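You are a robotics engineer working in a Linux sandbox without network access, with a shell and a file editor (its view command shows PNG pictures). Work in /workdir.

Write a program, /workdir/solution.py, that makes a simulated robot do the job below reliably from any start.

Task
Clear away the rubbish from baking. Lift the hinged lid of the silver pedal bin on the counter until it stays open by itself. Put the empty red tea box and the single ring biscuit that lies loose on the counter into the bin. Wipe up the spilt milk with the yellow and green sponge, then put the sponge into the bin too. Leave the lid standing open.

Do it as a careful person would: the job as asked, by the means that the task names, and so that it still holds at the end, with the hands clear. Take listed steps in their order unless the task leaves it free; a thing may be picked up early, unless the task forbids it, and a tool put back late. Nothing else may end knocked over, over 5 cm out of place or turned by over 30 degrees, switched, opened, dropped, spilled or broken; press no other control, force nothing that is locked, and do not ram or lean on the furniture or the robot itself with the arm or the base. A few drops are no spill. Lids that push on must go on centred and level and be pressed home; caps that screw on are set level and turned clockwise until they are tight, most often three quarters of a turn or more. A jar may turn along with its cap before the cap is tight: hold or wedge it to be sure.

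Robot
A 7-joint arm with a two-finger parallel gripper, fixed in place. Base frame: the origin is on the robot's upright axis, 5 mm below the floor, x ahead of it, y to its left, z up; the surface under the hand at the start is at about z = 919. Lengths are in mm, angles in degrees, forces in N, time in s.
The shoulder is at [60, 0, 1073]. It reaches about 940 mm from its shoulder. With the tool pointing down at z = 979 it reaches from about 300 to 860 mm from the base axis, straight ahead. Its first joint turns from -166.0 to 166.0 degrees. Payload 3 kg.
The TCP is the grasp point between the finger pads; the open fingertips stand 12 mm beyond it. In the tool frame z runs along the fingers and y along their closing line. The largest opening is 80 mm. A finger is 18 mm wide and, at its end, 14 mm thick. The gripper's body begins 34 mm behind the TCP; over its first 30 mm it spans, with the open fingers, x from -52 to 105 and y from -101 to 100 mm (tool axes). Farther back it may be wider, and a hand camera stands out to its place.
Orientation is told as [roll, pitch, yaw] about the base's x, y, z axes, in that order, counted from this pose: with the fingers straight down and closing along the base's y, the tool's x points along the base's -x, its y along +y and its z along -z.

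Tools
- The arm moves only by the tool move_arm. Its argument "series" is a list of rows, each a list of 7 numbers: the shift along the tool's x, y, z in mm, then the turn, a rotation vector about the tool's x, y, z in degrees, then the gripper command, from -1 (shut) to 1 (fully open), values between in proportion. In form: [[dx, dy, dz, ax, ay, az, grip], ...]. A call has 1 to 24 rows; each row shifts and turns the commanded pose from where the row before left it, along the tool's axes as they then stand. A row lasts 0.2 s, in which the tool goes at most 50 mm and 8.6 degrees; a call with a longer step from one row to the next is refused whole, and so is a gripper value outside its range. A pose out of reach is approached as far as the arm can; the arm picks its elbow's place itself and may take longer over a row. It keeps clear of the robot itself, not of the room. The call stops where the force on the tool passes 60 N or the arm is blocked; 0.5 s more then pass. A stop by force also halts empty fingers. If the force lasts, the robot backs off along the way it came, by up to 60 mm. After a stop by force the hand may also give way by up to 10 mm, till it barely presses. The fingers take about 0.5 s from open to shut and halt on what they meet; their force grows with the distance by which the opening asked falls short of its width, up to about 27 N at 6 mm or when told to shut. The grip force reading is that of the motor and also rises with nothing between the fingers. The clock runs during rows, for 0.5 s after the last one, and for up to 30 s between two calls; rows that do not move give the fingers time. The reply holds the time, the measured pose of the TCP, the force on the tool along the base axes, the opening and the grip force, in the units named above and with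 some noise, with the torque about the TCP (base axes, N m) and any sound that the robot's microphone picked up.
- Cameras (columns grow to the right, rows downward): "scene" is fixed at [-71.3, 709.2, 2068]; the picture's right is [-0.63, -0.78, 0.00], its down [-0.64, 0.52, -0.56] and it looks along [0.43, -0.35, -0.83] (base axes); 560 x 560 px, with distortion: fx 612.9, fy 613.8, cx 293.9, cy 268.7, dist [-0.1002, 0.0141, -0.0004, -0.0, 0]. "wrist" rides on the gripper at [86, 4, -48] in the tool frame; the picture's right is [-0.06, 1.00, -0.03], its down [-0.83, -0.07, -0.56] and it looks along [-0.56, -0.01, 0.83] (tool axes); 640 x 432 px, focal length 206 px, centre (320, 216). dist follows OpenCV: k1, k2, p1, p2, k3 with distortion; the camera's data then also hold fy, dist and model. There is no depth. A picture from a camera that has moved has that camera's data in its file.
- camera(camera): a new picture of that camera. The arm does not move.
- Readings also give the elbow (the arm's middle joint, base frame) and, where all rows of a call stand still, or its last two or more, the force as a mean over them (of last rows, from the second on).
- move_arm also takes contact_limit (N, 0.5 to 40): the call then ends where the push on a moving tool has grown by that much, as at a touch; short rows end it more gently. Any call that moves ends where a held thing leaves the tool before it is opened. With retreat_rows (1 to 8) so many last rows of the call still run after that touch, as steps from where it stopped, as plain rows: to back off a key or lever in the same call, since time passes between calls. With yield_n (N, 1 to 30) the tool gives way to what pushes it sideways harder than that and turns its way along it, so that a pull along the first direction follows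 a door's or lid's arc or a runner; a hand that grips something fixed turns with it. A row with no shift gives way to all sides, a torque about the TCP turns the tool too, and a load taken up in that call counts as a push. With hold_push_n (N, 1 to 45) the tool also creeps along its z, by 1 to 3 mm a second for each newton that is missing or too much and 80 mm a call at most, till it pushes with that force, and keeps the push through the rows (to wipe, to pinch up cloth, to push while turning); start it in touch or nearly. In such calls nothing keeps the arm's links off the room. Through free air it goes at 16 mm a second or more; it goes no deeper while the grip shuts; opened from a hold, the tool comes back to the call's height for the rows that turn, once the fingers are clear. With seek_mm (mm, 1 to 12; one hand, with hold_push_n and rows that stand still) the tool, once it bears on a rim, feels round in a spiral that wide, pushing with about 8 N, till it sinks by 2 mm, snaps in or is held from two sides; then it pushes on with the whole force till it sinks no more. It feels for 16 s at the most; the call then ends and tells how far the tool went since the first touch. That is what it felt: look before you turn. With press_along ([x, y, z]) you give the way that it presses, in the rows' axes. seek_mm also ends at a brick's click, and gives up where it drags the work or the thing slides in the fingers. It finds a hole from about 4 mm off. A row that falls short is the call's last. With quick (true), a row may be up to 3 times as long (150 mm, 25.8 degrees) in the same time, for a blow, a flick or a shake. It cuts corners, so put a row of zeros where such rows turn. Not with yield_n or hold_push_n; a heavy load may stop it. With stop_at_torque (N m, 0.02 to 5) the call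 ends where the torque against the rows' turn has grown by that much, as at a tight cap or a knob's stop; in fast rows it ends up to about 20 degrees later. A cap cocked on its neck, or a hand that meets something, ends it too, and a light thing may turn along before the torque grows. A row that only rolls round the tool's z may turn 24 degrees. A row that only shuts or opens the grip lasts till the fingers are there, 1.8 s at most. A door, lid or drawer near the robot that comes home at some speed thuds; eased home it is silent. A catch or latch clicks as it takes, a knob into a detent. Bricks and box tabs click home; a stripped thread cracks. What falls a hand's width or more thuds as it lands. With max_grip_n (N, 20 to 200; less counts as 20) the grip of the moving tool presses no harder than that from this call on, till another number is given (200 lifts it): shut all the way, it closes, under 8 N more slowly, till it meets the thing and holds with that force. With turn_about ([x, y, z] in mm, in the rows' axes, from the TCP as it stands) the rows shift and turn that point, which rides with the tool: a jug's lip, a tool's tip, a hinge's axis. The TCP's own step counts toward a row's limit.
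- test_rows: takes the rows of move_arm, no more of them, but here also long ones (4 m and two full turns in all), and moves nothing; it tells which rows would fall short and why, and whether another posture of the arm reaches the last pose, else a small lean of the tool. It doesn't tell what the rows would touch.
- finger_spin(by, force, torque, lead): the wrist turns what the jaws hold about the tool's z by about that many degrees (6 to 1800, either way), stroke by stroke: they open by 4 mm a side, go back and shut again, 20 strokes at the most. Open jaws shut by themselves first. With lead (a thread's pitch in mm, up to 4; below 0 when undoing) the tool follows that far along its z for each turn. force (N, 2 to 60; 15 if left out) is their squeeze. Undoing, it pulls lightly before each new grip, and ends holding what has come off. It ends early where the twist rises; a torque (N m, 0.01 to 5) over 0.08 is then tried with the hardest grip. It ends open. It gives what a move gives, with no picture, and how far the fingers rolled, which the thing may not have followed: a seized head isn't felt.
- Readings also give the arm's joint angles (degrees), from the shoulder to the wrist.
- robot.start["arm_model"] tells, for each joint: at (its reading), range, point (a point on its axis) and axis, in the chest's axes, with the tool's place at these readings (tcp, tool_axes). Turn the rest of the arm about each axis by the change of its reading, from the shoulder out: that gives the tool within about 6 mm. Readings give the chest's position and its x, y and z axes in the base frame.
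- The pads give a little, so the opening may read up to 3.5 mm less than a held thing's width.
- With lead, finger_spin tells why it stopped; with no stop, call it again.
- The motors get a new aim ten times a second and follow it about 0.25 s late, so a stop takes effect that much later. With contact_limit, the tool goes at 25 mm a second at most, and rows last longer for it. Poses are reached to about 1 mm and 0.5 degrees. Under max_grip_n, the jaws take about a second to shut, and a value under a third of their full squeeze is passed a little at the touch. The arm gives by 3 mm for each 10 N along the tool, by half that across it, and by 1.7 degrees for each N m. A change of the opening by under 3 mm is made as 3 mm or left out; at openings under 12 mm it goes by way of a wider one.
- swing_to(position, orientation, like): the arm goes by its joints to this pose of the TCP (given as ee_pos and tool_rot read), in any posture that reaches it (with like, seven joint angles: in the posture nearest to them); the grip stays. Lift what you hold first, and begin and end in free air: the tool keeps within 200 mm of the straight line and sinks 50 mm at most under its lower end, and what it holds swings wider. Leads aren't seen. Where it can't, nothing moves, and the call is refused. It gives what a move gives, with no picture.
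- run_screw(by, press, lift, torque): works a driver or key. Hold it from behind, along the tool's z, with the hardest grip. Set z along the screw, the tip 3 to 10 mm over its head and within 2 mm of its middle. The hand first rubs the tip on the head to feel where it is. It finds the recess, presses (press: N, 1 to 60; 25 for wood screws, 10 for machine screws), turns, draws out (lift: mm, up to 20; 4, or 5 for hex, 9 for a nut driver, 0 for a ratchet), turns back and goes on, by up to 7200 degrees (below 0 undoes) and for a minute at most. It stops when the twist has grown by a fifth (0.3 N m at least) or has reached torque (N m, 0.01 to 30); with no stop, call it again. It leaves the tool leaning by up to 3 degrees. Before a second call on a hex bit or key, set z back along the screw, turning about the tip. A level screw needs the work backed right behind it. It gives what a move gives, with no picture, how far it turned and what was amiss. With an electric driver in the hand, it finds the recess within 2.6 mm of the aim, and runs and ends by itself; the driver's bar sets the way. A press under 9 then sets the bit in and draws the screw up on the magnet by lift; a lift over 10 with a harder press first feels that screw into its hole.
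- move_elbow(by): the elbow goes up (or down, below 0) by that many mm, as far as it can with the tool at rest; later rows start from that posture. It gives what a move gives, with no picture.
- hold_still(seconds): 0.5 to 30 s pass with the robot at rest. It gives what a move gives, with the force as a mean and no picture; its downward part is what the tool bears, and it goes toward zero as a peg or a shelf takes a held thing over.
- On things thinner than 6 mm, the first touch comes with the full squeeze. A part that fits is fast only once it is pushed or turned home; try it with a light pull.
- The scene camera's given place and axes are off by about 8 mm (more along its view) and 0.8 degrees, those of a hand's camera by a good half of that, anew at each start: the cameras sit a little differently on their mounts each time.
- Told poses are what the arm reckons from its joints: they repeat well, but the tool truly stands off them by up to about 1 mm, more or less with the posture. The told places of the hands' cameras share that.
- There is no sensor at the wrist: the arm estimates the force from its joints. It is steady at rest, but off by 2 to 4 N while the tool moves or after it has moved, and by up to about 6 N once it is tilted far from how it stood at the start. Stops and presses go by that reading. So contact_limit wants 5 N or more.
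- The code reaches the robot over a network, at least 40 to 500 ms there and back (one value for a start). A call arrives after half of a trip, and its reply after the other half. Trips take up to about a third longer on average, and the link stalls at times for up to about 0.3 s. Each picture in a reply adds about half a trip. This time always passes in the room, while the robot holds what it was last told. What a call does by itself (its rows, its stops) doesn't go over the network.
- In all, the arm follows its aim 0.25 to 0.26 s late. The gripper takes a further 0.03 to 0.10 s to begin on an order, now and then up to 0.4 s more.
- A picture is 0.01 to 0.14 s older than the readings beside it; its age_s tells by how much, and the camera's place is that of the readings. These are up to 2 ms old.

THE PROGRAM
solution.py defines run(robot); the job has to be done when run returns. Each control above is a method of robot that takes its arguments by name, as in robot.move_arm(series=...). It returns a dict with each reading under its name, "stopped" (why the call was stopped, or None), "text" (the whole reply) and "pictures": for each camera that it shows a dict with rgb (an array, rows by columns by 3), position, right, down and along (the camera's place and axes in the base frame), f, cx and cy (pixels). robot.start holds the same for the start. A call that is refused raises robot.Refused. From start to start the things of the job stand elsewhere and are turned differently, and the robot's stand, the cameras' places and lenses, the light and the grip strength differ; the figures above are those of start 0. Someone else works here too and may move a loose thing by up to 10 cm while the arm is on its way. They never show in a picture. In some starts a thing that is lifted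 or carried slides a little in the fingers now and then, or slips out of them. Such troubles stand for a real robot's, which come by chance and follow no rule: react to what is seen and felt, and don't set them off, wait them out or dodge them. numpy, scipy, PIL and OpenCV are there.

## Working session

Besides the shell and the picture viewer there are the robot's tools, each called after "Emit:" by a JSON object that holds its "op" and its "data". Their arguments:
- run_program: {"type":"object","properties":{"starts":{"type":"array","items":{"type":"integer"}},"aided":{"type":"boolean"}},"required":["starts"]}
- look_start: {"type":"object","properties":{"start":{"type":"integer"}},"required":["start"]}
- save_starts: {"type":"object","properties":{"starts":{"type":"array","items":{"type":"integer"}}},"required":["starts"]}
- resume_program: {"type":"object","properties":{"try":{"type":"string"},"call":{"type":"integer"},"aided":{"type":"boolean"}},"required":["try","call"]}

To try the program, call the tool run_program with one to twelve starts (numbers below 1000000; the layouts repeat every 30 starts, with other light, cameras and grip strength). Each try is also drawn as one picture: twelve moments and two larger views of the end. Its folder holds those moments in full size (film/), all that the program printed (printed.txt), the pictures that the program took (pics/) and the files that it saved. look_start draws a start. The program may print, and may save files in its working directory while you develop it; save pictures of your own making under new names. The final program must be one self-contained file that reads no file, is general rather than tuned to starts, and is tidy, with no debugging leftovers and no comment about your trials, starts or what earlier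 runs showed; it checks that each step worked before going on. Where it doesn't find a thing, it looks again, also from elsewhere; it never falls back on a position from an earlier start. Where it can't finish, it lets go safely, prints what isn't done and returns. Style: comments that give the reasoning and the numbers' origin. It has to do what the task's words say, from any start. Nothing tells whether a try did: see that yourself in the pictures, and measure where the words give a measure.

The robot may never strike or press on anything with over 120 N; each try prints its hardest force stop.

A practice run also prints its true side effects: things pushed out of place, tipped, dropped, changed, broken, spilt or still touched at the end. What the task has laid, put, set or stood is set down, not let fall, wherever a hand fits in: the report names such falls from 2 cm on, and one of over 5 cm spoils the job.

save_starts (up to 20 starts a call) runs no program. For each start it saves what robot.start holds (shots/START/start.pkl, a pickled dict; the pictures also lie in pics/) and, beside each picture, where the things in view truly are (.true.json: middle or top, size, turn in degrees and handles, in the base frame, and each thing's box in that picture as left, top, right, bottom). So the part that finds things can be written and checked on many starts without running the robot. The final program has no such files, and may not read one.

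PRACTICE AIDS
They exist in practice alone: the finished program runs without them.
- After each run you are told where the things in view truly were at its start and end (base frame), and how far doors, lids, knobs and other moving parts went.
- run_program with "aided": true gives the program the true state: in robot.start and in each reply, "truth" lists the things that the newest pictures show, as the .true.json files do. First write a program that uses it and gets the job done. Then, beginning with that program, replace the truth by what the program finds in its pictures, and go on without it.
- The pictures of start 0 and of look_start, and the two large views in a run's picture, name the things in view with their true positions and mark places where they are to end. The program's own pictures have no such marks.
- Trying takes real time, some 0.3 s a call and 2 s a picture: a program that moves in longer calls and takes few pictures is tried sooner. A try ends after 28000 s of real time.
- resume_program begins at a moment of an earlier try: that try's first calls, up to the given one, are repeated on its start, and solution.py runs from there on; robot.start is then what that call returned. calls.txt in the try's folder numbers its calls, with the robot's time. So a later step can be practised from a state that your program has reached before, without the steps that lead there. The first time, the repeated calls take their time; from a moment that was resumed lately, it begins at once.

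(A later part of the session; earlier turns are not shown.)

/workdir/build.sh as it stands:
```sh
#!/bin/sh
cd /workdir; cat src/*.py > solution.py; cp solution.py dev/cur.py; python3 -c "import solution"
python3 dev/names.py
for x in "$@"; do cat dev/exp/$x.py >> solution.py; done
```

```bash
cd /workdir && cat src/50_pilot.py src/60_grips.py src/95_debug.py
```

```text
# ------------------------------------------------------- moving about the room

class Room:
    """What is known to stand where."""

    def __init__(self, mount):
        self.mount = mount
        self.counter = self.bin = self.bowl = None
        self.things = {}

    def distance(self, points, without):
        """Distance from the nearest solid, leaving out those named."""
        up = points[..., 2] - self.mount.counter
        solids = {name: thing.distance for name, thing in self.things.items()}
        solids["counter"] = lambda _: up
        if self.bin is not None:
            solids.update(bin=self.bin.distance, lid=self.bin.lid_distance)
        if self.bowl is not None:
            solids["bowl"] = lambda _: box_distance([self.bowl[2] + 3, 0.82 * self.bowl[2]],
                                                    flat_distance(points, self.bowl), up)
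        return np.min([np.full(up.shape, 1000.0)]
                      + [solid(points) for name, solid in solids.items() if name not in without], axis=0)


def backed_off(pose, distance):
    place, axes = pose
    return place - distance * axes[:, 2], axes


def raised(pose, height):
    return pose[0] + height * UP, pose[1]


def apart(a, b):
    """How far two poses differ, in mm and degrees together."""
    return np.linalg.norm(a[0] - b[0]) + np.linalg.norm(turn_between(a[1], b[1]))


def tightness(clearance, needed, wanted):
    """Cost of passing this close: none from wanted on, 100 at needed, endless under it."""
    share = np.clip((wanted - clearance) / (wanted - needed), 0, 1)
    return np.where(clearance < needed, np.inf, 100 * share ** 2)


class Pilot:
    """Takes the hand, and what it holds, through the room without touching it."""

    def __init__(self, robot):
        self.robot, self.arm, self.body = robot, Arm(robot), Body(robot.start)
        self.mount = Mount()
        self.room = Room(self.mount)
        self.load = None   # the thing in the hand, in the tool frame

    def clearance(self, poses, opening=None, without=(), touching=(), load=None):
        """Room to spare at each pose; -1000 if out of reach. Solids in without are
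        left out; those in touching only for the fingers and their load."""
        places, axes = stacked(poses)
        q, reserve = self.body.solve(places, axes)
        spare = np.full(len(q), -1000.0)
        reached = reserve > 0
        if reached.any():
            centres, radii = self.body.balls(q[reached])
            ends = finger_balls(self.arm.width if opening is None else opening)
            if load or self.load:
                ends = np.vstack([ends, (load or self.load).balls()])
            on_ends = places[reached, None] + np.einsum("nij,mj->nmi", axes[reached], ends[:, :3])
            # The controller doesn't know of the load: keep it off the robot's own trunk.
            trunk = box_distance([110, self.body.shoulder[2] + 80],
                                 flat_distance(on_ends, self.body.shoulder), on_ends[..., 2])
            spare[reached] = np.minimum(
                (self.room.distance(centres, without) - radii).min(axis=1),
                (np.minimum(self.room.distance(on_ends, (*without, *touching)), trunk) - ends[:, 3]).min(axis=1))
        return spare

    def least_clearance(self, ways, **options):
        """The least room to spare along each of several lists of poses."""
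        spare = self.clearance([pose for way in ways for pose in way], **options)
        return np.minimum.reduceat(spare, np.cumsum([0] + [len(way) for way in ways[:-1]]))

    def effort(self, poses):
        """Cost of poses that are far from the present one, twist the wrist far or fold the arm tightly."""
        q, _ = self.body.solve(*stacked([self.arm.pose, *poses]))
        twist = np.abs(q[1:, [4, 6]] - self.body.range[[4, 6]].mean(axis=1))
        return (np.abs(q[1:] - q[0]).sum(axis=1) / 30 + np.sum((twist / [40, 70]) ** 2, axis=1)
                + 3 * np.maximum(q[1:, 3] - 155, 0))

    def _by_joints(self, stations):
        """Poses through the stations with all joints turning evenly. Unlike a
        straight line, such a way stays in reach if its stations are."""
        q, _ = self.body.solve(*stacked(stations))
        # 3 degrees at the shoulder or elbow move the tool by about 40 mm.
        counts = [int(np.max(np.abs(b - a) / [3, 3, 3, 4, 7, 7, 7])) + 2 for a, b in zip(q, q[1:])]
        angles = np.vstack([q[:1]] + [np.linspace(a, b, count)[1:] for a, b, count in zip(q, q[1:], counts)])
        return list(zip(*self.body.frames(angles)[:2]))

    def _detours(self, pose):
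        """Stations to pass near one end of a way: none, above it, or drawn in toward the robot."""
        azimuth = bearing(pose[0] - self.body.shoulder)
        foot = self.body.shoulder * FLAT + self.mount.counter * UP
        stations = [raised(pose, 80), raised(pose, 220), backed_off(pose, 120)]
        stations += [(foot + radius * heading(azimuth + aside) + height * UP, attitude(azimuth + aside, 10))
                     for radius, aside, height in ((400, 0, 250), (400, 0, 500), (480, -30, 500))]
        return [[]] + [[station] for station, spare in zip(stations, self.clearance(stations)) if spare > 15]

    def travel(self, goal):
        """Go to the goal by the shortest way that leaves room. With a load, ways that
        stay over the counter come first, so that nothing can fall to the floor."""
        best, best_cost = None, np.inf
        for first, last in itertools.product(self._detours(self.arm.pose), self._detours(goal)):
            way = self._by_joints([self.arm.pose, *first, *last, goal])
            places, spare = stacked(way)[0], self.clearance(way)
            gone = np.cumsum(np.linalg.norm(np.diff(places, axis=0, prepend=places[:1]), axis=1))
            # 35 mm to spare, or near its ends no less than the ends have.
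            wanted = np.minimum(np.minimum(spare[0] + gone / 4, spare[-1] + (gone[-1] - gone) / 4), 35)
            cost = gone[-1] + 5 * len(way) + 30 * np.maximum(wanted - spare, 0).max()
            if self.load is not None:
                cost += np.maximum(100 - self.room.counter.inside(places), 0).max()
            if cost < best_cost and np.all(spare > np.minimum(wanted, 18) - 4):
                best, best_cost = way, cost
        if best is None:
            raise Trouble("no free way was found")
        self.arm.move(best[1:-1] + [goal], step=48)
        self.settle()

    def settle(self):
        q, _ = self.body.solve(*stacked([self.arm.pose]))
        self.arm.raise_elbow(self.body.frames(q)[2][0, 2])

    def look(self):
        """A view from where the hand is."""
        time.sleep(0.2)   # a picture may be 0.14 s older than the pose that comes with it
        reply = self.robot.camera(camera="wrist")
        view = View(reply["pictures"]["wrist"], self.mount, self.arm.pose, self.arm.width)
        if self.load is not None:
            view.hide(self.load.seen_from(self.arm.pose).corners(8))
        DEBUG_VIEW(self, reply, view)
        return view

    def look_at(self, point, yaw=0.0, slant=15.0, distance=300.0):
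        """A view of the point from as near as there is room to this distance, this slant
        from the vertical and this yaw from the arm's own direction."""
        azimuth = bearing(point - self.body.shoulder)
        # The point is to show midway between the picture's top and the fingers, or their load.
        off_axis = 18 if self.load is None else 7
        sight = turn([0, 1, 0], -off_axis) @ UP
        changes = lattice(range(-60, 61, 20), range(-36, 37, 12), [0, 70, 140, 220])
        poses = []
        for more_yaw, more_slant, farther in changes:
            axes = attitude(azimuth + yaw + more_yaw, slant - off_axis + more_slant)
            poses.append((point - axes @ (self.body.camera + (distance + farther) * sight), axes))
        cost = np.sum((changes / [10, 5, 25]) ** 2, axis=1) + tightness(self.clearance(poses), 20, 40)
        if np.isinf(cost.min()):
            raise Trouble("there is no room to look from")
        self.travel(poses[np.argmin(cost)])
        return self.look()


# ------------------------------------------------------------ ways to take hold

def tool_axes(closing, pointing):
    return np.stack([np.cross(closing, pointing), closing, pointing], axis=1)


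def platform(thing):
    """The middle of what is level on top; on a box that stands on end, of its label."""
    if thing.name == BOX and thing.upright != 2:
        return thing.top - 0.15 * thing.size[2] * thing.axes[:, 2]
    return thing.top


def readiness(thing):
    """2 if the thing lies as it is wanted, 1 if a quarter turn about its width gets it there.

    The box is wanted on end, the others flat.
    """
    return ((2, 0, 1) if thing.name == BOX else (1, 0, 2))[thing.upright]


def grip_side(thing):
    """The direction in which the jaws span a block: its width or, if that is upright, its height."""
    return thing.axes[:, 2 if thing.upright == 1 else 1]


def tipped(thing, tip, spin, spot):
    """The thing set level, turned about the side that is gripped and then about
    the vertical, with its lowest corner at the spot's level."""
    levelling = turn(np.cross(thing.up, UP), np.degrees(np.arccos(min(thing.up[2], 1))))
    axes = turn(UP, spin) @ levelling @ turn(grip_side(thing), tip) @ thing.axes
    return Thing(thing.name, spot + np.abs(axes[2]) @ thing.size / 2 * UP, axes, thing.size)


def carried(pose, thing, moved):
    """Where a tool that holds the thing at this pose stands once the thing is moved."""
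    change = moved.axes @ thing.axes.T
    return moved.centre + change @ (pose[0] - thing.centre), change @ pose[1]


def final_grips(thing):
    """Upright grips on the middle of a thing that lies ready, for the bin."""
    if readiness(thing) < 2:
        return []
    if thing.name == BOX:
        # Just the pads' length of it, so that it hangs as deep as can be.
        return [(platform(thing) - 6 * thing.up, tool_axes(side * grip_side(thing), -thing.up)) for side in (-1, 1)]
    return [grip for grip in all_grips(thing) if grip[1][:, 2] @ thing.up < -0.9999]


def all_grips(thing):
    """Grips from above, upright or leaning about their closing line."""
    if thing.name == BOX and thing.upright == 1:
        return []   # its height is too much for the jaws, and one pad would find only its open mouth
    sides = heading(np.arange(0.0, 180, 15)) if thing.name == BISCUIT else [grip_side(thing)]
    grips = []
    for side, sign, end in itertools.product(sides, (-1, 1), (-1, 1)):
        along = end * np.cross(side, thing.up)
        if thing.name == BOX and along @ thing.axes[:, 2] < -0.9:
            continue   # that corner of the standing box is all flap
        for lean in (0, 15, 30, 37, 45, 60) if thing.name == BOX else range(0, 79 if thing.upright < 2 else 40, 13):
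            cos, sin, _ = heading(float(lean))
            if thing.name == BOX:
                # Below the flaps (30 mm), as deep as the palm allows: it comes within 3 mm of
                # the box. It is free to lean only round a top corner; the flap there is set in by 3 mm.
                length = np.abs(along @ thing.axes) @ thing.size
                places = [thing.top - (length / 2 - inset) * along - min((PALM - 3 - 9 * sin) / cos, 40) * thing.up
                          for inset in ((12,) if lean else (15, length / 2 - 10))]
            else:
                # Pads on the thing's waist, or it is squeezed out downward; the
                # tips' lowest corner stays 2.5 mm over the counter.
                lowest = 2.5 + TIP * cos + 9 * sin - thing.height / 2
                places = [thing.centre + max(4, lowest, thing.height / 2 - 18) * thing.up - 5 * sin * along]
            grips += [(place, tool_axes(sign * side, along * sin - thing.up * cos)) for place in places]
    return grips


def fingertip(axes, direction, finger=0):
    """From the TCP to the point of the fingertips that lies farthest in this
    direction: of the shut pair, or of the open finger on side -1 or 1."""
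    half = [9, 7 if finger else 14, 0]
    return axes @ ([0, finger * (OPEN / 2 + 7), TIP] + np.clip(4 * direction @ axes, -1, 1) * half)


def lean_of(poses):
    return np.degrees(np.arccos(np.clip(-stacked(poses)[1][:, 2, 2], -1, 1)))




def run(robot, inner=run):
    import traceback
    try:
        inner(robot)
    except Exception as e:
        LOG(traceback.format_exc())
        print('CRASH trouble ' + repr(e)[:100])
```

```bash
cd /workdir && sed -n 1,345p src/70_job.py
```

```text
# --------------------------------------------------------------------- the job

class Job:
    """The steps of the job. Each raises Trouble if it did not work, and can be begun again."""

    def __init__(self, robot):
        self.pilot = pilot = Pilot(robot)
        self.arm, self.room, self.mount = pilot.arm, pilot.room, pilot.mount
        self.shoulder = pilot.body.shoulder
        self.middle = self.shoulder + 350 * heading(15.0)   # of what the arm can reach
        self.surveyed = False
        self.milk = None
        self.sizes = {}
        self.binned = set()
        self.lost = {}         # where things slipped out of the hand
        self.arcs = itertools.cycle([np.arange(-60.0, 91, 30), np.arange(75.0, -76, -30)])
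        self.sides = itertools.cycle([60, -60, 30, -30])
        self.taken_at = None   # the grip in which the load was taken

    # ---- looking

    def sweep(self):
        """Views of the whole counter from an arc 120 mm above the shut bin;
        each sweep looks from between the places of the one before."""
        views = []
        # On a plain circle, the counter's height could not be told from the camera's place.
        for azimuth, (out, yaw) in zip(next(self.arcs), itertools.cycle(((-45, 15), (45, 15), (-45, -15), (45, -15)))):
            poses = [(self.shoulder + (radius + out) * heading(azimuth) + 350 * UP, attitude(azimuth + yaw, -12))
                     for radius in (420, 360, 300)]
            self.pilot.travel(poses[np.argmax(np.minimum(self.pilot.clearance(poses), 40))])
            views.append(self.pilot.look())
        return views

    def past_bin(self, view):
        """The view without the bin, whose steel mirrors the things round it."""
        return view.without(self.room.bin.corners())

    def of_counter(self, view):
        """The view without anything that is known to stand on the counter."""
        return self.past_bin(view).without(*[thing.corners(4) for thing in self.room.things.values()])

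    def take_stock(self, views):
        """Measure the counter in these views and find the rubbish and the milk on it."""
        room = self.room
        clear = [self.past_bin(view) for view in views]
        room.things, self.sizes = {}, {}
        for name in (BOX, SPONGE):
            self.spot(name, clear, self.shoulder, 1000)
        room.counter = Counter(clear, self.middle, room.things.values())
        self.spot(BISCUIT, clear, self.shoulder, 1000)
        spots = lattice(*[range(-804, 805, 12)] * 2) + room.bin.foot[:2]
        room.bowl = find_bowl(clear, spots[(room.counter.inside(spots) > 0)
                                           & (flat_distance(spots, room.bin.foot) > 240)])
        self.milk = find_milk([self.of_counter(view) for view in views], room, self.shoulder)

    def survey(self):
        """Find the bin, the bowl, the rubbish and the milk, and how the camera truly sits."""
        room, mount = self.room, self.mount
        if room.bin is None:
            self.arm.move([raised(self.arm.pose, max(self.shoulder[2] + 340 - self.arm.place[2], 0))])
        far = self.sweep()
        mount.balance(far)
        mount.calibrate(far, self.middle, 800)
        spots = lattice(*[range(-848, 849, 16)] * 2)
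        room.bin = find_bin(far, spots[np.abs(np.linalg.norm(spots, axis=1) - 620) < 220] + self.shoulder[:2])
        if room.bin is None:
            raise Trouble("the bin is not seen")
        self.take_stock(far)
        # From one height and lean, a camera that sits higher looks like a counter that
        # lies lower. Closer views at other slants settle it, and show the milk free of glare.
        target = self.milk.mean(axis=0) if self.milk is not None else self.free_spots(self.middle)[0][1]
        near = [self.pilot.look_at(target, yaw, slant) for yaw, slant in ((70, 25), (0, 40), (-70, 15), (0, -15))]
        mount.calibrate([self.past_bin(view) for view in far + near], self.middle, 800)
        room.bin = find_bin(far, room.bin.foot[None, :2]) or room.bin
        self.take_stock(far + near)
        self.surveyed = True
        DEBUG('mount', mount.shift, mount.twist, mount.counter)
        DEBUG_BIN(room.bin)
        missing = [name for name in (BOX, BISCUIT, SPONGE) if name not in room.things] + ["milk"] * (self.milk is None)
        if missing:
            raise Trouble("not seen: " + ", ".join(missing))

    def bin_has_moved(self, view, tolerance):
        """Find the bin again near its last place. If it clearly stands elsewhere, note that."""
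        room, old = self.room, self.room.bin
        found = find_bin([view], lattice(*[range(-120, 121, 12)] * 2) + old.foot[:2], old)
        if found: DEBUG_BIN(found)
        if found is None or flat_distance(found.foot, old.foot) < tolerance:
            return False
        room.bin = found
        for name in self.binned & set(room.things):
            room.things[name] = room.things[name].held_from(old.pose).seen_from(found.pose)
        return True

    def spot(self, name, views, near, within, base=None, same_side_up=False):
        """Find a thing in these views, on the counter or the level base, and note it in the room."""
        room = self.room
        base = self.mount.counter if base is None else base
        if name == BISCUIT:
            def allowed(places):
                # Biscuits that are kept on a plate or in the bowl have no bare counter round them.
                return (flat_distance(places, near) < within) & (
                    (base > self.mount.counter) | room.counter.amid_bare(places))
            thing = find_ring(views, near, within, base, allowed)
        else:
            thing = find_block(views, name, near, within, base, self.sizes.get(name),
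                               room.things.get(name), same_side_up, fallen=name == BOX and name in self.lost)
        if thing is not None:
            room.things[name] = thing
            self.sizes.setdefault(name, thing.size)
        DEBUG_THING(name, thing)
        return thing

    def look_closely(self, name, foot):
        """Views that show the thing on the counter near this place; none if it is not there."""
        expected = self.room.things.get(name)
        views = [self.past_bin(self.pilot.look_at(foot + 30 * UP, distance=330))]
        thing = self.spot(name, views, foot, 300)
        if thing is None or not thing.lies_as(expected):
            # From one side alone, it may be hidden, or seem to lie another way.
            aim = foot + 30 * UP if thing is None else thing.centre
            views.append(self.past_bin(self.pilot.look_at(aim, next(self.sides), 30)))
            thing = self.spot(name, views, foot, 300)
        return views if thing else []

    def find(self, name):
        """Look for a thing where it was last, then in the bin, then all over the counter.
        Gives close views of it, or None if it is in the bin."""
        room = self.room
        for sweeps_left in (2, 1, 0):
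            last = room.things[name].centre if name in room.things else self.lost.get(name)
            if last is not None:
                foot = last * FLAT + self.mount.counter * UP
                if flat_distance(foot, room.bin.foot) > BIN_INSIDE:
                    views = self.look_closely(name, foot)
                    if views:
                        return views
                if flat_distance(foot, room.bin.foot) < 2 * BIN_RADIUS and self.find_in_bin(name, self.look_into_bin()):
                    self.binned.add(name)
                    return None
                room.things.pop(name, None)
            if sweeps_left:
                self.spot(name, [self.past_bin(view) for view in self.sweep()], self.shoulder, 1000)
        raise Hopeless("it is not seen")

    def look_into_bin(self):
        """Two views from just over the bin's mouth."""
        foot, views = self.room.bin.foot, []
        azimuth = bearing(foot - self.shoulder)
        for yaw in (-35, 35):
            poses = [(foot + (BIN_RIM + over) * UP, attitude(azimuth + yaw, lean, azimuth))
                     for lean, over in lattice((0, 10, 20), (45, 70))]
            self.pilot.travel(poses[np.argmax(np.minimum(self.pilot.clearance(poses), 25))])
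            views.append(self.pilot.look())
        return views

    def find_in_bin(self, name, views):
        """Find a thing on the bin's floor or on what is in there."""
        bin_ = self.room.bin
        views = [view.through(bin_.foot + BIN_INSIDE * heading(np.arange(0.0, 360, 10)) + BIN_RIM * UP)
                 if view.place[2] > bin_.foot[2] + BIN_RIM + 60 else view for view in views]
        levels = [self.room.things[other].top[2] for other in self.binned - {name} if other in self.room.things]
        return any(self.spot(name, views, bin_.foot, 100, base)
                   for base in sorted(levels, reverse=True) + [bin_.foot[2] + BIN_FLOOR])

    # ---- the lid

    def lid_ways(self):
        """Ways for the shut fingers from before the tab, under it, and up along its arc."""
        bin_ = self.room.bin
        askew = (bearing(bin_.foot - self.shoulder) - bin_.facing + 180) % 360 - 180
        # The fingertips' upper corner runs 5 mm outside the lid's edge, under the tab.
        radius = HINGE[0] + BIN_RADIUS + 7.5
        for last, lean, swing, share in itertools.product((90, 86, 82), (48, 55, 65), (22, 32, 42), (0, 0.5)):
            way = []
            for angle in np.linspace(-6, last, 25):
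                done = max(angle, 0) / last
                axes = attitude(bin_.facing + share * done * askew, lean + swing * done)
                way.append((bin_.hinge + radius * bin_.along_lid(angle) - axes @ [-9, 0, TIP], axes))
            before, after = [(place - distance * bin_.back, axes)
                             for (place, axes), distance in ((way[0], 40), (way[-1], 80))]
            yield 10 * (90 - last) + abs(lean - 55) + swing / 5 + 10 * share, last, [before, *way, after]

    def look_at_bin(self):
        """Look at the bin from its front and note the lid's angle and the bin's place."""
        bin_ = self.room.bin
        view = self.pilot.look_at(bin_.foot + 260 * UP - 60 * bin_.back, slant=38, distance=380)
        bin_.lid = find_lid(view, bin_)
        # This one view is good to about 4 mm, the many of the survey to 1 mm.
        if self.bin_has_moved(view, 7):
            self.room.bin.lid = find_lid(view, self.room.bin)

    def open_lid(self):
        pilot, arm = self.pilot, self.arm
        self.look_at_bin()
        if self.room.bin.lid >= LID_STAYS:
            return
        arm.jaws(0)
        costs, angles, ways = zip(*self.lid_ways())
        costs = (costs + tightness(pilot.least_clearance(ways, without=["lid"], touching=["bin"]), 3, 8)
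                 + pilot.effort([way[0] for way in ways]))
        if np.isinf(costs.min()):
            raise Trouble("the lid's tab is out of reach")
        before, under, *arc, after = ways[np.argmin(costs)]
        DEBUG('lid way', angles[np.argmin(costs)], costs.min())
        pilot.travel(before)
        if not arm.feel(under):
            arm.move([before])
            raise Trouble("the fingers met something on their way under the tab")
        # The lid takes a few newtons; much more would shove the bin.
        if not arm.follow(arc, step=20, contact_limit=20):
            passed = int(np.argmin([np.linalg.norm(place - arm.place) for place, _ in arc]))
            arm.move([*arc[:passed][::-1], under, before], step=10)
            raise Trouble("the lid did not go all the way")
        self.room.bin.lid = angles[np.argmin(costs)]
        arm.move([after], step=20)
        arm.jaws(OPEN)
        self.look_at_bin()
        if self.room.bin.lid < LID_STAYS:
            raise Trouble("the lid is not seen standing open")

    # ---- taking things

    def room_round(self, spots, name=None):
        """How free the counter is round these places, of all but the named thing:
        55 is just enough to stand the box there, 130 is plenty."""
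        room = self.room
        low = room.distance(spots, ["counter", name])
        if self.milk is not None:
            low = np.minimum(low, flat_distance(spots[:, None], self.milk[::5]).min(axis=1))
        # The bare patch shows about 20 mm too small. Low things count least; beside
        # the tall bin the hand needs more room, and what falls over the edge is lost.
        return np.min([room.counter.bare_round(spots) + 20, 1.5 * low - 25,
                       room.bin.distance(spots) - 80, 0.8 * room.counter.inside(spots)], axis=0)

    def unhandiness(self, spots):
        """Cost of places far from 560 mm off the shoulder, where the hand can lean every way."""
        return ((flat_distance(spots, self.shoulder) - 560) / 40) ** 2

    def free_spots(self, near, name=None):
        """Costs and places on the bare counter with room to set a thing down, the handiest first."""
        spots = lattice(*[range(-720, 721, 30)] * 2, [self.mount.counter]) + self.shoulder * FLAT
        cost = (tightness(self.room_round(spots, name), 55, 130) + self.unhandiness(spots)
                + (flat_distance(spots, near) / 50) ** 2)
        chosen = []
        while len(chosen) < 10 and np.isfinite(cost.min()):
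            chosen.append((cost.min(), spots[np.argmin(cost)]))
            cost[flat_distance(spots, chosen[-1][1]) < 70] = np.inf
        if not chosen:
            raise Trouble("no free place is seen on the counter")
        return chosen

    def grip_costs(self, name, grips):
        """Cost of coming in to, or leaving, each of these grips with open jaws."""
        ways = [[backed_off(grip, distance) for distance in (0, 35, STAND_OFF)] for grip in grips]
        pilot = self.pilot
        costs = (tightness(pilot.least_clearance(ways, opening=OPEN, without=[name, "counter"]), 6, 35)
                 + pilot.effort(grips) + (lean_of(grips) / 20) ** 2)
        return costs + tightness(pilot.clearance(grips, without=[name], touching=["counter"]), 8, 12)

    def final_costs(self, things):
        """For each of these placings of one thing, the cost of its best final grip."""
        grips = [final_grips(thing) for thing in things]
        costs = iter(self.grip_costs(things[0].name, sum(grips, [])) if any(grips) else [])
        return np.array([min(itertools.islice(costs, len(some)), default=np.inf) for some in grips])

    def shifts(self, thing):
        """Costs and choices (grip, tip, spin, spot) for setting a thing down so that a final grip has room."""
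        grips = all_grips(thing)
        # Deep grips hold best.
        costs = self.grip_costs(thing.name, grips) + 2 * (stacked(grips)[0][:, 2] - thing.top[2])
        usable = [index for index in np.argsort(costs)[:8] if np.isfinite(costs[index])]
        tips = [tip for tip in (0, -90, 90) if not tip or readiness(tipped(thing, tip, 0, UP)) > readiness(thing)]
        choices = list(itertools.product(tips, range(-150, 181, 30), self.free_spots(thing.centre, thing.name)))
        placings = [tipped(thing, tip, spin, spot) for tip, spin, (_, spot) in choices]
        options = []
        for (tip, spin, (cost, spot)), placed, final in zip(choices, placings, self.final_costs(placings)):
            # Short of a final grip, it still helps to tip the thing or to bring it to a better place.
            if final < ROOMY / 2 or tip or flat_distance(spot, thing.centre) > 60:
                # Seen straight into its dark mouth, the box shows little of itself.
                facing = max(placed.axes[:, 2] @ unit((self.shoulder - spot) * FLAT), 0)
                cost += ((final if final < ROOMY / 2 else 300) - 100 * readiness(placed)
                         + 15 * facing ** 2 + abs(spin) / 15)
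                options += [(cost + costs[index], carried(grips[index], thing, placed), (grips[index], tip, spin, spot))
                            for index in usable]
        if not options:
            return []
        costs, downs, choices = zip(*options)
        costs = costs + self.grip_costs(thing.name, downs)
        return [(costs[index], choices[index]) for index in np.argsort(costs)[:50] if np.isfinite(costs[index])]

    def plan_grip(self, thing):
        """The best grip, and None if it is the final one, else the way along which
        to shift the thing first. None if there is no such grip."""
        if self.final_costs([thing])[0] < ROOMY:
            grips = final_grips(thing)
            return grips[np.argmin(self.grip_costs(thing.name, grips))], None
        foot = thing.centre * FLAT + self.mount.counter * UP
        options = []
        for cost, (grip, tip, spin, spot) in self.shifts(thing) if all_grips(thing) else []:
            shares = np.linspace(0, 1, 15)
            line = np.linspace(foot, spot, len(shares))
            # It skims the counter: held at one end, the box could else swing down in the
            # fingers. Where the counter is not bare, it goes higher than a board or the sponge.
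            bare = self.room.counter.bare_round(line)
            hovers = (6, 28, 48) if bare.min() > min(bare[0] - 10, 30) and not thing.aslant else (28, 48)
            # Far out the hand cannot be righted: then the thing is drawn in before it is tipped.
            for feet in (line, spot + (line - spot) * (1 - shares[:, None]) ** 2):
                way = [carried(grip, thing, tipped(thing, share * tip, share * spin, at)) for share, at in zip(shares, feet)]
                options += [(cost + hover, grip, [raised(pose, hover) for pose in way] + way[-1:]) for hover in hovers]
        if not options:
            return None
        costs, grips, ways = zip(*options)
        spare = np.array([self.pilot.clearance(way, without=[thing.name], touching=["counter"],
                                               load=thing.held_from(grip)).min() for grip, way in zip(grips, ways)])
        costs = costs + tightness(spare, 6, 20)
        best = np.argmin(costs)
        DEBUG('plan', costs.min(), lean_of([grips[best], ways[best][-1]]), ways[best][-1][0], 'hover', (ways[best][-2][0] - ways[best][-1][0])[2], spare[best], best)
        return (grips[best], ways[best]) if np.isfinite(costs[best]) else None

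    def approach(self, name, views, aim, final):
        """Bring the hand over a thing that the views show, and look again.
        Gives the grip as all views have it, or None if the thing has been moved."""
        before = self.room.things[name]
        self.pilot.travel(backed_off(aim, STAND_OFF))
        view = self.past_bin(self.pilot.look())
        if not before.lies_as(self.spot(name, [view], before.centre, 150, same_side_up=True)):
            return None
        thing = self.spot(name, [*views, view], before.centre, 15, same_side_up=True) or before
        return min(final_grips(thing) if final else all_grips(thing), key=lambda grip: apart(grip, aim))

    def pick_up(self, name, grip):
        """Come in to the grip and shut the jaws; their opening tells whether they hold the thing."""
        pilot, arm, thing = self.pilot, self.arm, self.room.things[name]
        above = backed_off(grip, STAND_OFF)
        arm.move([above], step=20)
        if not arm.feel(grip):
            arm.move([backed_off(arm.pose, 3)])
        # After a fall it may lie on a board, which the hand then meets a little early.
        if np.linalg.norm(arm.place - grip[0]) < (20 if name in self.lost else 6):
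            arm.jaws(0)
            # The sponge is squeezed to under half its width; the others keep theirs.
            width = thing.size[np.abs(grip[1][:, 1] @ thing.axes).argmax()]
            DEBUG('gripped', name, arm.width, arm.reply['grasp_force'], width, arm.place - grip[0])
            if (0.3 if name == SPONGE else 0.8) < arm.width / width < 1.2:
```

```bash
cd /workdir && sed -n 346,680p src/70_job.py; cat dev/exp/drop.py
```

```text
                pilot.load, self.taken_at = self.room.things.pop(name).held_from(grip), arm.pose
                return
        arm.jaws(OPEN)
        arm.move([above], step=20)
        raise Trouble("the fingers did not close round it")

    def let_go(self):
        """Open the jaws, and note where the load then is."""
        load, self.pilot.load = self.pilot.load, None
        if load is not None:
            self.room.things[load.name] = load.seen_from(self.arm.pose)
        self.arm.jaws(OPEN)

    def lose(self):
        """Note where the load slipped out, and open the jaws."""
        load, self.pilot.load = self.pilot.load, None
        self.lost[load.name] = load.seen_from(self.arm.pose).centre
        self.arm.jaws(OPEN)

    def set_down(self, down):
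        """Lower the load until the counter is felt, let go and back away."""
        if self.arm.feel(raised(down, 6)):
            self.arm.follow([raised(down, -20)], step=1.5, contact_limit=5)
        DEBUG('down', self.arm.place - down[0])
        DEBUG_LOOK(self.pilot)
        self.let_go()
        self.arm.move([backed_off(self.arm.pose, STAND_OFF)], step=20)

    def roll_over(self, box):
        """Roll the box from its side, where it is too wide for the jaws, onto its base: the shut
        fingers lift its upper flap on an arc about the base's edge. False if they have no room."""
        pilot, arm, mouth = self.pilot, self.arm, box.axes[:, 2]
        _, width, height = box.size
        edge = box.centre - height / 2 * mouth - width / 2 * box.up
        hook = (height - 18) * mouth + (width - 5) * box.up
        # Its middle passes over the edge after about 50 degrees.
        arc = edge + turn(np.cross(mouth, box.up), np.linspace(-15, 58 - np.degrees(mouth[2]), 10)) @ hook
        options = []
        for lean, askew, roll in itertools.product((60, 48, 36), range(-50, 51, 25), range(0, 360, 45)):
            toward = bearing(-mouth) + askew
            axes = attitude(toward + roll, lean, toward)
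            way = [(point - fingertip(axes, UP), axes) for point in (arc[0] + 35 * mouth, *arc)]
            options.append((2 * (60 - lean) + abs(askew) + 10 * (roll % 180 > 0), [*way, backed_off(way[-1], 60)]))
        costs, ways = zip(*options)
        costs = (costs + tightness(pilot.least_clearance(ways, opening=0, touching=[BOX]), 2, 12)
                 + tightness(pilot.least_clearance(ways, opening=0, without=[BOX]), 8, 30)
                 + pilot.effort([way[0] for way in ways]))
        DEBUG('roll', costs.min(), lean_of(ways[np.argmin(costs)][:1]))
        if np.isinf(costs.min()):
            return False
        before, *arc, _ = ways[np.argmin(costs)]
        arm.jaws(0)
        pilot.travel(before)
        arm.follow(arc, step=5, contact_limit=8)
        arm.move([backed_off(arm.pose, 60)], step=8)
        arm.jaws(OPEN)
        return True

    def drag(self, thing):
        """Draw a thing that the hand has no room to take toward the free counter,
        with a fingertip pressed on its top, or hooked into it if it is the open box."""
        pilot, arm, room, name = self.pilot, self.arm, self.room, thing.name
        shifts = np.vstack([length * heading(np.arange(0.0, 360, 15)) for length in (80, 130)])
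        swept = thing.balls()[:, :3] + shifts[:, None, None] * np.linspace(0, 1, 9)[:, None, None]
        gaps = room.distance(swept, ["counter", name]).min(axis=2)
        ends = (thing.centre + shifts) * FLAT + self.mount.counter * UP
        merits = (np.minimum(self.room_round(ends, name), 130) - self.unhandiness(ends)
                  - 20 * np.maximum(np.minimum(gaps[:, 0], 10) - gaps.min(axis=1), 0))
        point, hooked = thing.top, name == BOX and thing.up @ thing.axes[:, 2] > 0.9
        if hooked:
            # It is drawn by its leading end, and as much lengthwise as can be: sideways it would topple.
            merits -= 80 * (unit(shifts) @ thing.axes[:, 1]) ** 4
            end = np.sign(thing.axes[:, 0] @ shifts[np.argmax(merits)]) * thing.axes[:, 0]
            merits[shifts @ end < 0] = -np.inf
            point = point + (thing.size[0] / 2 - 30) * end - 22 * UP
        options = []
        for (yaw, lean, toward), finger in itertools.product(
                lattice(range(0, 360, 15), (6, 12, 20, 30, 45, 55), range(0, 360, 30)), (0,) if hooked else (0, -1, 1)):
            axes = attitude(yaw, lean, toward)
            options.append((lean, finger, (point - fingertip(axes, -UP, finger), axes)))
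        leans, fingers, presses = zip(*options)
        costs = leans + pilot.effort(presses) + tightness(pilot.clearance(presses, OPEN, touching=[name]), 0, 4)
        for shift in shifts[np.argsort(-merits)[:5]]:
            spare = pilot.least_clearance([[raised((place, axes), 45), (place, axes), (place + shift / 2, axes), (place + shift, axes)]
                                           for place, axes in presses], opening=OPEN, without=[name, "counter"])
            best = np.argmin(costs + tightness(spare, 7, 35))
            DEBUG('drag', shift, spare[best], costs[best], leans[best], fingers[best])
            if spare[best] > 7 and np.isfinite(costs[best]):
                break
        else:
            raise Trouble("there is no room for the hand to take it")
        arm.jaws(OPEN if fingers[best] else 0)
        pilot.travel(raised(presses[best], 45))
        arm.feel(raised(presses[best], 8))
        arm.follow([raised(presses[best], 0 if hooked else -10)], step=1.5, contact_limit=5)
        DEBUG('pressed', arm.place - presses[best][0], arm.reply['wrist_force'])
        arm.follow([(arm.place + shift, arm.axes)], step=5, contact_limit=20)
        DEBUG('dragged', arm.place - presses[best][0], arm.reply['wrist_force'])
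        arm.move([raised(arm.pose, 50)], step=15)
        arm.jaws(OPEN)

    def take(self, name):
        """Get a thing into its final grip; False if it turns out to be in the bin."""
        if self.pilot.load is not None:
            return True
        for _ in range(10):
            views = self.find(name)
            if views is None:
                return False
            thing = self.room.things[name]
            plan = self.plan_grip(thing)
            if plan is None:
                if not (name == BOX and thing.upright == 1 and self.roll_over(thing)):
                    self.drag(thing)
                continue
            aim, way = plan
            grip = self.approach(name, views, aim, final=way is None)
            if grip is None:
                continue
            self.pick_up(name, grip)
            if way is None:
                self.arm.move([raised(self.arm.pose, 40)], step=15)
                return True
            # The way is moved along with the grip, which the last look has set right by a few mm.
            twist = turn(UP, bearing(grip[1][:, 1]) - bearing(aim[1][:, 1]))
            *way, down = [(place + self.arm.place - aim[0], twist @ axes) for place, axes in way]
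            self.arm.move(way, step=20)
            self.set_down(down)
        raise Hopeless("it does not come to lie so that it can be taken")

    # ---- into the bin

    def landing(self):
        """Where the next thing is to lie: on the highest of what is in the bin."""
        tops = [platform(thing) for name, thing in self.room.things.items() if name in self.binned]
        return max(tops + [self.room.bin.foot + BIN_FLOOR * UP], key=lambda top: top[2])

    def release_pose(self):
        """The pose in the bin that brings the load closest over its landing."""
        pilot, load, bin_, landing = self.pilot, self.pilot.load, self.room.bin, self.landing()
        azimuth = bearing(bin_.foot - self.shoulder)

        def poses(rows):
            return list(zip(rows[:, :3], tilt(rows[:, 4:]) @ turn(UP, rows[:, 3]) @ DOWN))

        def score(rows):
            places, axes = stacked(poses(rows))
            middles = places + axes @ load.centre
            gap = middles[:, 2] - load.height / 2 - landing[2] - 2
            spare = pilot.clearance(poses(rows), opening=OPEN, touching=self.binned)
            return -(gap ** 2 / np.where(gap > 0, 20, 0.5) + (flat_distance(middles, landing) / 2) ** 2
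                     + np.sum((rows[:, 4:] / 1.5) ** 2, axis=1) + 30 * np.maximum(5 - spare, 0)
                     + ((rows[:, 3] - azimuth - 30) / 50) ** 2)
        # A box that is let go aslant would topple.
        slant = 0 if load.name == BOX else 3
        row, _ = max((climb(score, [*(bin_.foot + 12 * heading(yaw) + 220 * UP), yaw, 0, 0],
                            [4, 4, 6, 10, slant, slant], 4) for yaw in azimuth + np.arange(-90, 181, 45)),
                     key=lambda fit: fit[1])
        DEBUG('release', row - [*bin_.foot, azimuth, 0, 0], 'landing', landing - bin_.foot, _)
        return poses(row[None])[0]

    def way_in(self, release):
        """Stations from beside the bin, over its rim, to just inside its mouth.

        That high up the arm is too short to hold the hand upright: it comes in
        with the fingers leaning outward and rights them as it sinks.
        """
        bin_, (place, axes) = self.room.bin, release
        azimuth = bearing(bin_.foot - self.shoulder)
        over = place * FLAT + (bin_.foot[2] + BIN_RIM) * UP
        hang = self.pilot.load.centre[2] + self.pilot.load.height / 2
        options = []
        for lean, extra, short, last_lean, aside in itertools.product(
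                (0, 15, 30, 37, 45, 60), (25, 50), (0, 0.6), (0, 10, 20), (-45, 0)):
            cos, sin, _ = heading(float(lean))
            leans = turn(heading(azimuth - 90), np.minimum(lean, [lean, last_lean, last_lean / 4])) @ axes
            high = over + (hang * cos + 30 * sin + extra) * UP - short * hang * sin * heading(azimuth)
            stations = [(high - 190 * heading(azimuth - aside), leans[0]), (high, leans[0]),
                        (over + 30 * UP, leans[1]), (over - 45 * UP, leans[2])]
            options.append((lean / 5 + extra / 10 + last_lean / 5 + aside / 10, stations))
        costs, ways = zip(*options)
        outer = self.pilot.least_clearance([way[:1] + straight(way[0], way[1:3], 20) for way in ways])
        inner = self.pilot.least_clearance([straight(way[2], way[3:], 15) for way in ways], touching=self.binned)
        costs = costs + tightness(outer, 8, 25) + tightness(inner, 2, 6)
        if np.isinf(costs.min()):
            raise Trouble("no way into the bin is in reach")
        DEBUG('way in', costs.min(), outer[np.argmin(costs)], inner[np.argmin(costs)], lean_of(ways[np.argmin(costs)]))
        return ways[np.argmin(costs)]

    def put_in_bin(self):
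        """Lower the load into the bin, let go, and see where it has come to lie."""
        pilot, arm, name = self.pilot, self.arm, self.pilot.load.name
        for _ in range(3):
            release = self.release_pose()
            beside, high, mouth, inside = self.way_in(release)
            pilot.travel(beside)
            # Past the load only a part of the bin shows, which places it to about 8 mm.
            if not self.bin_has_moved(pilot.look(), 15):
                break
        else:
            raise Trouble("the bin is seen somewhere else each time")
        way_out, views = [beside], []
        try:
            for station in (high, mouth):
                arm.move([station], step=22)
                way_out.append(station)
            DEBUG_LOOK(pilot)
            if arm.feel(inside):
                way_out.append(inside)
                arm.feel(release)
            if arm.place[2] > release[0][2] + 25:
                raise Trouble("the hand met something on its way into the bin")
            DEBUG_LOOK(pilot)
            self.let_go()
            self.binned.add(name)
            way_out.append(raised(arm.pose, 40))
        except Slipped:
            self.lose()
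            raise
        finally:
            for station in reversed(way_out):
                arm.move([station], step=18)
                if station is inside or station is mouth:
                    views.append(pilot.look())
        # Let go so far below the rim, it is in the bin even if it has rolled out of sight.
        if not self.find_in_bin(name, views):
            del self.room.things[name]

    def throw_away(self, name):
        if name not in self.binned and self.take(name):
            self.put_in_bin()

    # ---- the milk

    def strokes(self, wet):
        """Poses to and fro over the wet places, along the sponge's length, in lanes half its width apart."""
        load = self.pilot.load
        level = self.mount.counter + load.centre[2] + load.height / 2
        options = []
        for yaw, beyond in itertools.product(range(0, 360, 15), (20, 5, -10, -25)):
            along, across, _ = (wet @ turn(UP, yaw)).T
            ends = (along.min() + along.max()) / 2 + np.array([-1, 1]) * max(np.ptp(along) / 2 + beyond, 25)
            spread = max(np.ptp(across) - 24, 0)
            lanes = (across.min() + across.max()) / 2 + np.linspace(-0.5, 0.5, int(spread / 30) + 2) * spread
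            way = [(turn(UP, yaw) @ [end, lane, level], attitude(yaw))
                   for number, lane in enumerate(lanes) for end in ends[::(-1) ** number]]
            # Beyond the counter's edge the pressing hand would sink, and then strike the edge.
            overhang = max(30 - self.room.counter.inside(stacked(way)[0]).min(), 0)
            options.append((4 * len(lanes) - beyond + 5 * overhang, way))
        costs, ways = zip(*options)
        spare = self.pilot.least_clearance([straight(raised(way[0], 60), way + [raised(way[-1], 40)], 30)
                                            for way in ways], without=["counter"])
        costs = costs + tightness(spare, 8, 30) + self.pilot.effort([way[0] for way in ways])
        if np.isinf(costs.min()):
            raise Trouble("there is no room for the hand over the milk")
        DEBUG('strokes', costs.min(), spare[np.argmin(costs)], len(ways[np.argmin(costs)]), self.room.counter.inside(stacked(ways[np.argmin(costs)])[0]).min())
        return ways[np.argmin(costs)]

    def wipe(self):
        pilot, arm = self.pilot, self.arm
        if self.milk is None:
            self.milk = find_milk([self.of_counter(view) for view in self.sweep()], self.room, self.shoulder)
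        if self.milk is None:
            raise Trouble("no milk is seen")
        if not self.take(SPONGE):
            raise Trouble("the sponge has fallen into the bin")
        wet = self.milk
        for _ in range(3):
            first, *rest = self.strokes(wet)
            pilot.travel(raised(first, 40))
            arm.feel(first)
            DEBUG('touch', arm.place - first[0], arm.reply['wrist_force'])
            wiped = arm.follow(rest, step=12, hold_push_n=5)
            DEBUG('wiped', arm.place - rest[-1][0], arm.reply['wrist_force'], arm.width)
            arm.move([raised(arm.pose, 40)], step=15)
            if wiped:
                # From far apart, so that the lamps' glare lies elsewhere in each view.
                wet = find_traces([self.of_counter(pilot.look_at(self.milk.mean(axis=0), yaw, slant, 270))
                                   for yaw, slant in ((60, 33), (0, -15), (-60, 33))], self.milk)
                if wet is None:
                    return
        raise Hopeless("some milk is still seen after three passes")

    # ---- after trouble

    def recover(self, trouble):
        """Leave the hand empty, open and clear; what it still holds goes back where it was taken."""
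        pilot, arm = self.pilot, self.arm
        if pilot.load is not None and not isinstance(trouble, Slipped):
            try:
                pilot.travel(raised(self.taken_at, 35))
                return self.set_down(self.taken_at)
            except Trouble as more:
                print(f"  trouble: {more}")
        if pilot.load is not None:
            self.lose()
        arm.jaws(OPEN)
        if arm.place[2] < self.mount.counter + 160:
            ways = [straight(arm.pose, [away(arm.pose, STAND_OFF)], 25) for away in (raised, backed_off)]
            arm.follow(ways[np.argmax(pilot.least_clearance(ways, without=["counter"]))], step=25, contact_limit=10)

    def attempt(self, step, tries):
        """Run a step until it works; gives its last trouble if it never does."""
        for _ in range(tries):
            try:
                return step()
            except (Trouble, self.pilot.robot.Refused) as trouble:
                print(f"  trouble: {trouble}")
                last = trouble
                self.recover(trouble)
                if isinstance(trouble, Hopeless):
                    break
        return last


def run(robot):
    job = Job(robot)
    # What the survey misses is looked for again when its turn comes.
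    obstacle = job.attempt(job.survey, 2)
    if job.surveyed:
        obstacle = job.attempt(job.open_lid, 5)
    print(f"NOT DONE: open the lid: {obstacle}" if obstacle else "done: open the lid")
    for title, step in (("put the tea box into the bin", lambda: job.throw_away(BOX)),
                        ("put the biscuit into the bin", lambda: job.throw_away(BISCUIT)),
                        ("wipe up the milk", job.wipe),
                        ("put the sponge into the bin", lambda: job.throw_away(SPONGE)),
                        ("leave the lid standing open", job.open_lid)):
        trouble = "the bin is not open" if obstacle else job.attempt(step, 8)
        print(f"NOT DONE: {title}: {trouble}" if trouble else f"done: {title}")
        DEBUG('time', job.arm.reply['time'], time.process_time())


# dev only: the jaws are opened once for each named thing while it is carried
import random, os
_R = random.Random(os.urandom(8))
_LEFT = {BOX: 1, BISCUIT: _R.random() < 0.5, SPONGE: 1}
_travel = Pilot.travel
def travel(self, goal):
    load, arm = self.load, self.arm
    if load is not None and _LEFT.get(load.name):
        _LEFT[load.name] -= 1
        if load.name == SPONGE:
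            arm.move([(arm.place + _R.uniform(120, 200) * UP, turn(heading(_R.uniform(0, 360)), 28) @ arm.axes)])
            DEBUG('INJECT drop sponge', arm.place - self.mount.counter * UP)
            arm.jaws(OPEN)
            raise Slipped('injected drop')
        send = arm._send
        def cut(rows, **o):
            arm._send = send
            k = _R.randint(1, max(min(len(rows) - 2, 8), 1))
            arm._read(arm.robot.move_arm(series=[[*map(float, r), -1.0 if i < k else 1.0] for i, r in enumerate(rows[:k + 2])]))
            DEBUG('INJECT drop', load.name, k, arm.place - self.mount.counter * UP, lean_of([arm.pose]))
            raise Slipped('injected drop')
        arm._send = cut
    return _travel(self, goal)
Pilot.travel = travel
```

```bash
cd /workdir && ./build.sh drop && tail -3 solution.py && cat dev/sum.py && cat dev/t14.py
```

```text
        arm._send = cut
    return _travel(self, goal)
Pilot.travel = travel
import sys,glob,re
for r in sorted((x for p in sys.argv[1:] for x in glob.glob('/workdir/runs/'+p)),key=lambda x:(x.split('_start')[0],int(x.split('start')[1]))):
    L=open(r+'/log.txt').read().split('\n');o=[r.split('/')[-1]];i=0
    for l in L:
        if l.startswith('  # view'):
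            i=int(l.split()[2])
            if 'load off' in l:
                e=eval(re.search(r'load off (\[.*?\])',l)[1])
                if max(map(abs,e))>5: o.append(f'v{i}off{e}')
        elif l.startswith('  # ERR') and i>10:
            if 'none' in l: o.append(f'v{i}:none')
            else:
                e=eval(re.search(r'\[.*?\]',l)[0])
                if max(map(abs,e[:2]))>4: o.append(f'v{i}{l.split()[2]}{e}')
        elif 'trouble' in l or 'NOT DONE' in l or 'SHORT' in l: o.append(f'<v{i}'+l.strip()[:150]+'>')
        elif '# gripped' in l: o.append('G'+l.split()[2][0])
        elif '# traces' in l: o.append('T'+l.split()[2])
        elif 'heard' in l: o.append(f'v{i}'+re.search(r'heard: (\w+)',l)[1])
        elif '# release' in l: o.append('L'+str([round(x) for x in eval(re.search(r'landing (\[.*?\])',l)[1])]).replace(' ',''))
    print(*o)
from ld import *
import io,contextlib
name=sys.argv[1];pat=sys.argv[2:]
name={'box':BOX,'sponge':SPONGE}[name];E=[]
for r in sorted(x.split('/')[-1] for p in pat for x in glob.glob('/workdir/runs/'+p)):
    log=open(f'/workdir/runs/{r}/log.txt').read().split('\n');M=mount_of(raw(r,12));i=0;done=set()
    for l in log:
        if l.startswith('  # view'): i=int(l.split()[2])
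        if l.startswith('  # ERR '+name) and i>10 and i not in done:
            done.add(i);P=raw(r,i);t=P['truth'][name];b=bin_of(P);c=np.array(t['centre']);v=view(P,M);base=M.counter
            if flat_distance(c,b.foot)<120:
                if name!=BOX: continue
                base+=24;V=[view(raw(r,i-1),M),v]
            else: V=[v.without(b.corners())]
            t0=time.time()
            with contextlib.redirect_stdout(io.StringIO()) as o: th=find_block(V,name,c+[20,20,0],200,base)
            if th is None: print(r,i,'NONE',o.getvalue().strip());continue
            e=np.r_[th.centre-c,th.size-t.get('size',[90,60,32]),(bearing(th.axes[:,0])-t.get('yaw',0)+90)%180-90 if t.get('tilt')==0 else 0];E.append(e)
            if np.abs(e[:3]).max()>3 or abs(e[6])>2: print(r,i,e,th.upright,t.get('tilt'),o.getvalue().strip().split(']',1)[1],round(time.time()-t0,2))
E=np.array(E);print(len(E),np.median(E,0),np.sqrt((np.clip(E,-10,10)**2).mean(0)))
```

Emit:
{"op": "run_program", "data": {"starts": [39,43,45], "aided": true}}

```text
start 39: the simulator could not run this start; take another

start 43: the simulator could not run this start; take another

start 45: the simulator could not run this start; take another
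```

```bash
cd /workdir && ls -la runs | tail -6 && ls runs/040* 2>/dev/null | head; df -h /workdir /tmp | cat; du -sh runs
```

```text
drwxr-xr-x  4 agent agent 4096 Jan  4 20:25 039_start39
drwxr-xr-x  4 agent agent 4096 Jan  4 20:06 039_start40
drwxr-xr-x  4 agent agent 4096 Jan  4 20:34 039_start41
drwxr-xr-x  4 agent agent 4096 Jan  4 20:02 039_start42
drwxr-xr-x  4 agent agent 4096 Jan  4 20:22 039_start43
drwxr-xr-x  4 agent agent 4096 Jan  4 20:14 039_start45
Filesystem      Size  Used Avail Use% Mounted on
/dev/vda        252G  6.2G   75G   8% /
/dev/vda        252G  6.2G   75G   8% /
4.6G	runs
```

Emit:
{"op": "run_program", "data": {"starts": [69], "aided": true}}

```text
start 69: the program ran to its end; ended at 439 s after 166 calls; force stops 0; side effects: none; picture: runs/041_start69/film.png
truly, at the start (base frame, mm): pedal bin lid middle [413.0, 518.0, 1276.0], turned to -0.0 degrees (shut 0.0, open 94.0); ring biscuit middle [607.0, 305.0, 919.0], turned -68.0 degrees; pedal bin middle [413.0, 519.0, 1085.0], turned -25.0 degrees; tea box middle [697.0, 88.0, 953.0], turned -41.0 degrees; sponge middle [418.0, 166.0, 929.0]
truly, at the end (base frame, mm): pedal bin lid middle [473.0, 645.0, 1388.0], turned to 90.0 degrees (shut 0.0, open 94.0); pedal bin middle [413.0, 519.0, 1085.0], turned -25.0 degrees; sponge middle [410.0, 519.0, 1113.0]
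truly, parts that move: pedal bin lid turns from 0 (shut) to 94 (open) degrees: -0 at the start, -0 to 90 on the way, 90 at the end; pedal turns from 0 (shut) to 6 (open) degrees: -0 at the start, -0 to -0 on the way, -0 at the end; spice drawer slides from 0 (shut) to 380 (open) mm: 0 at the start, 0 to 0 on the way, 0 at the end; kitchen scale tare button slides from 0 (shut) to 2 (open) mm: -0 at the start, -0 to -0 on the way, -0 at the end
  trouble: injected drop
```

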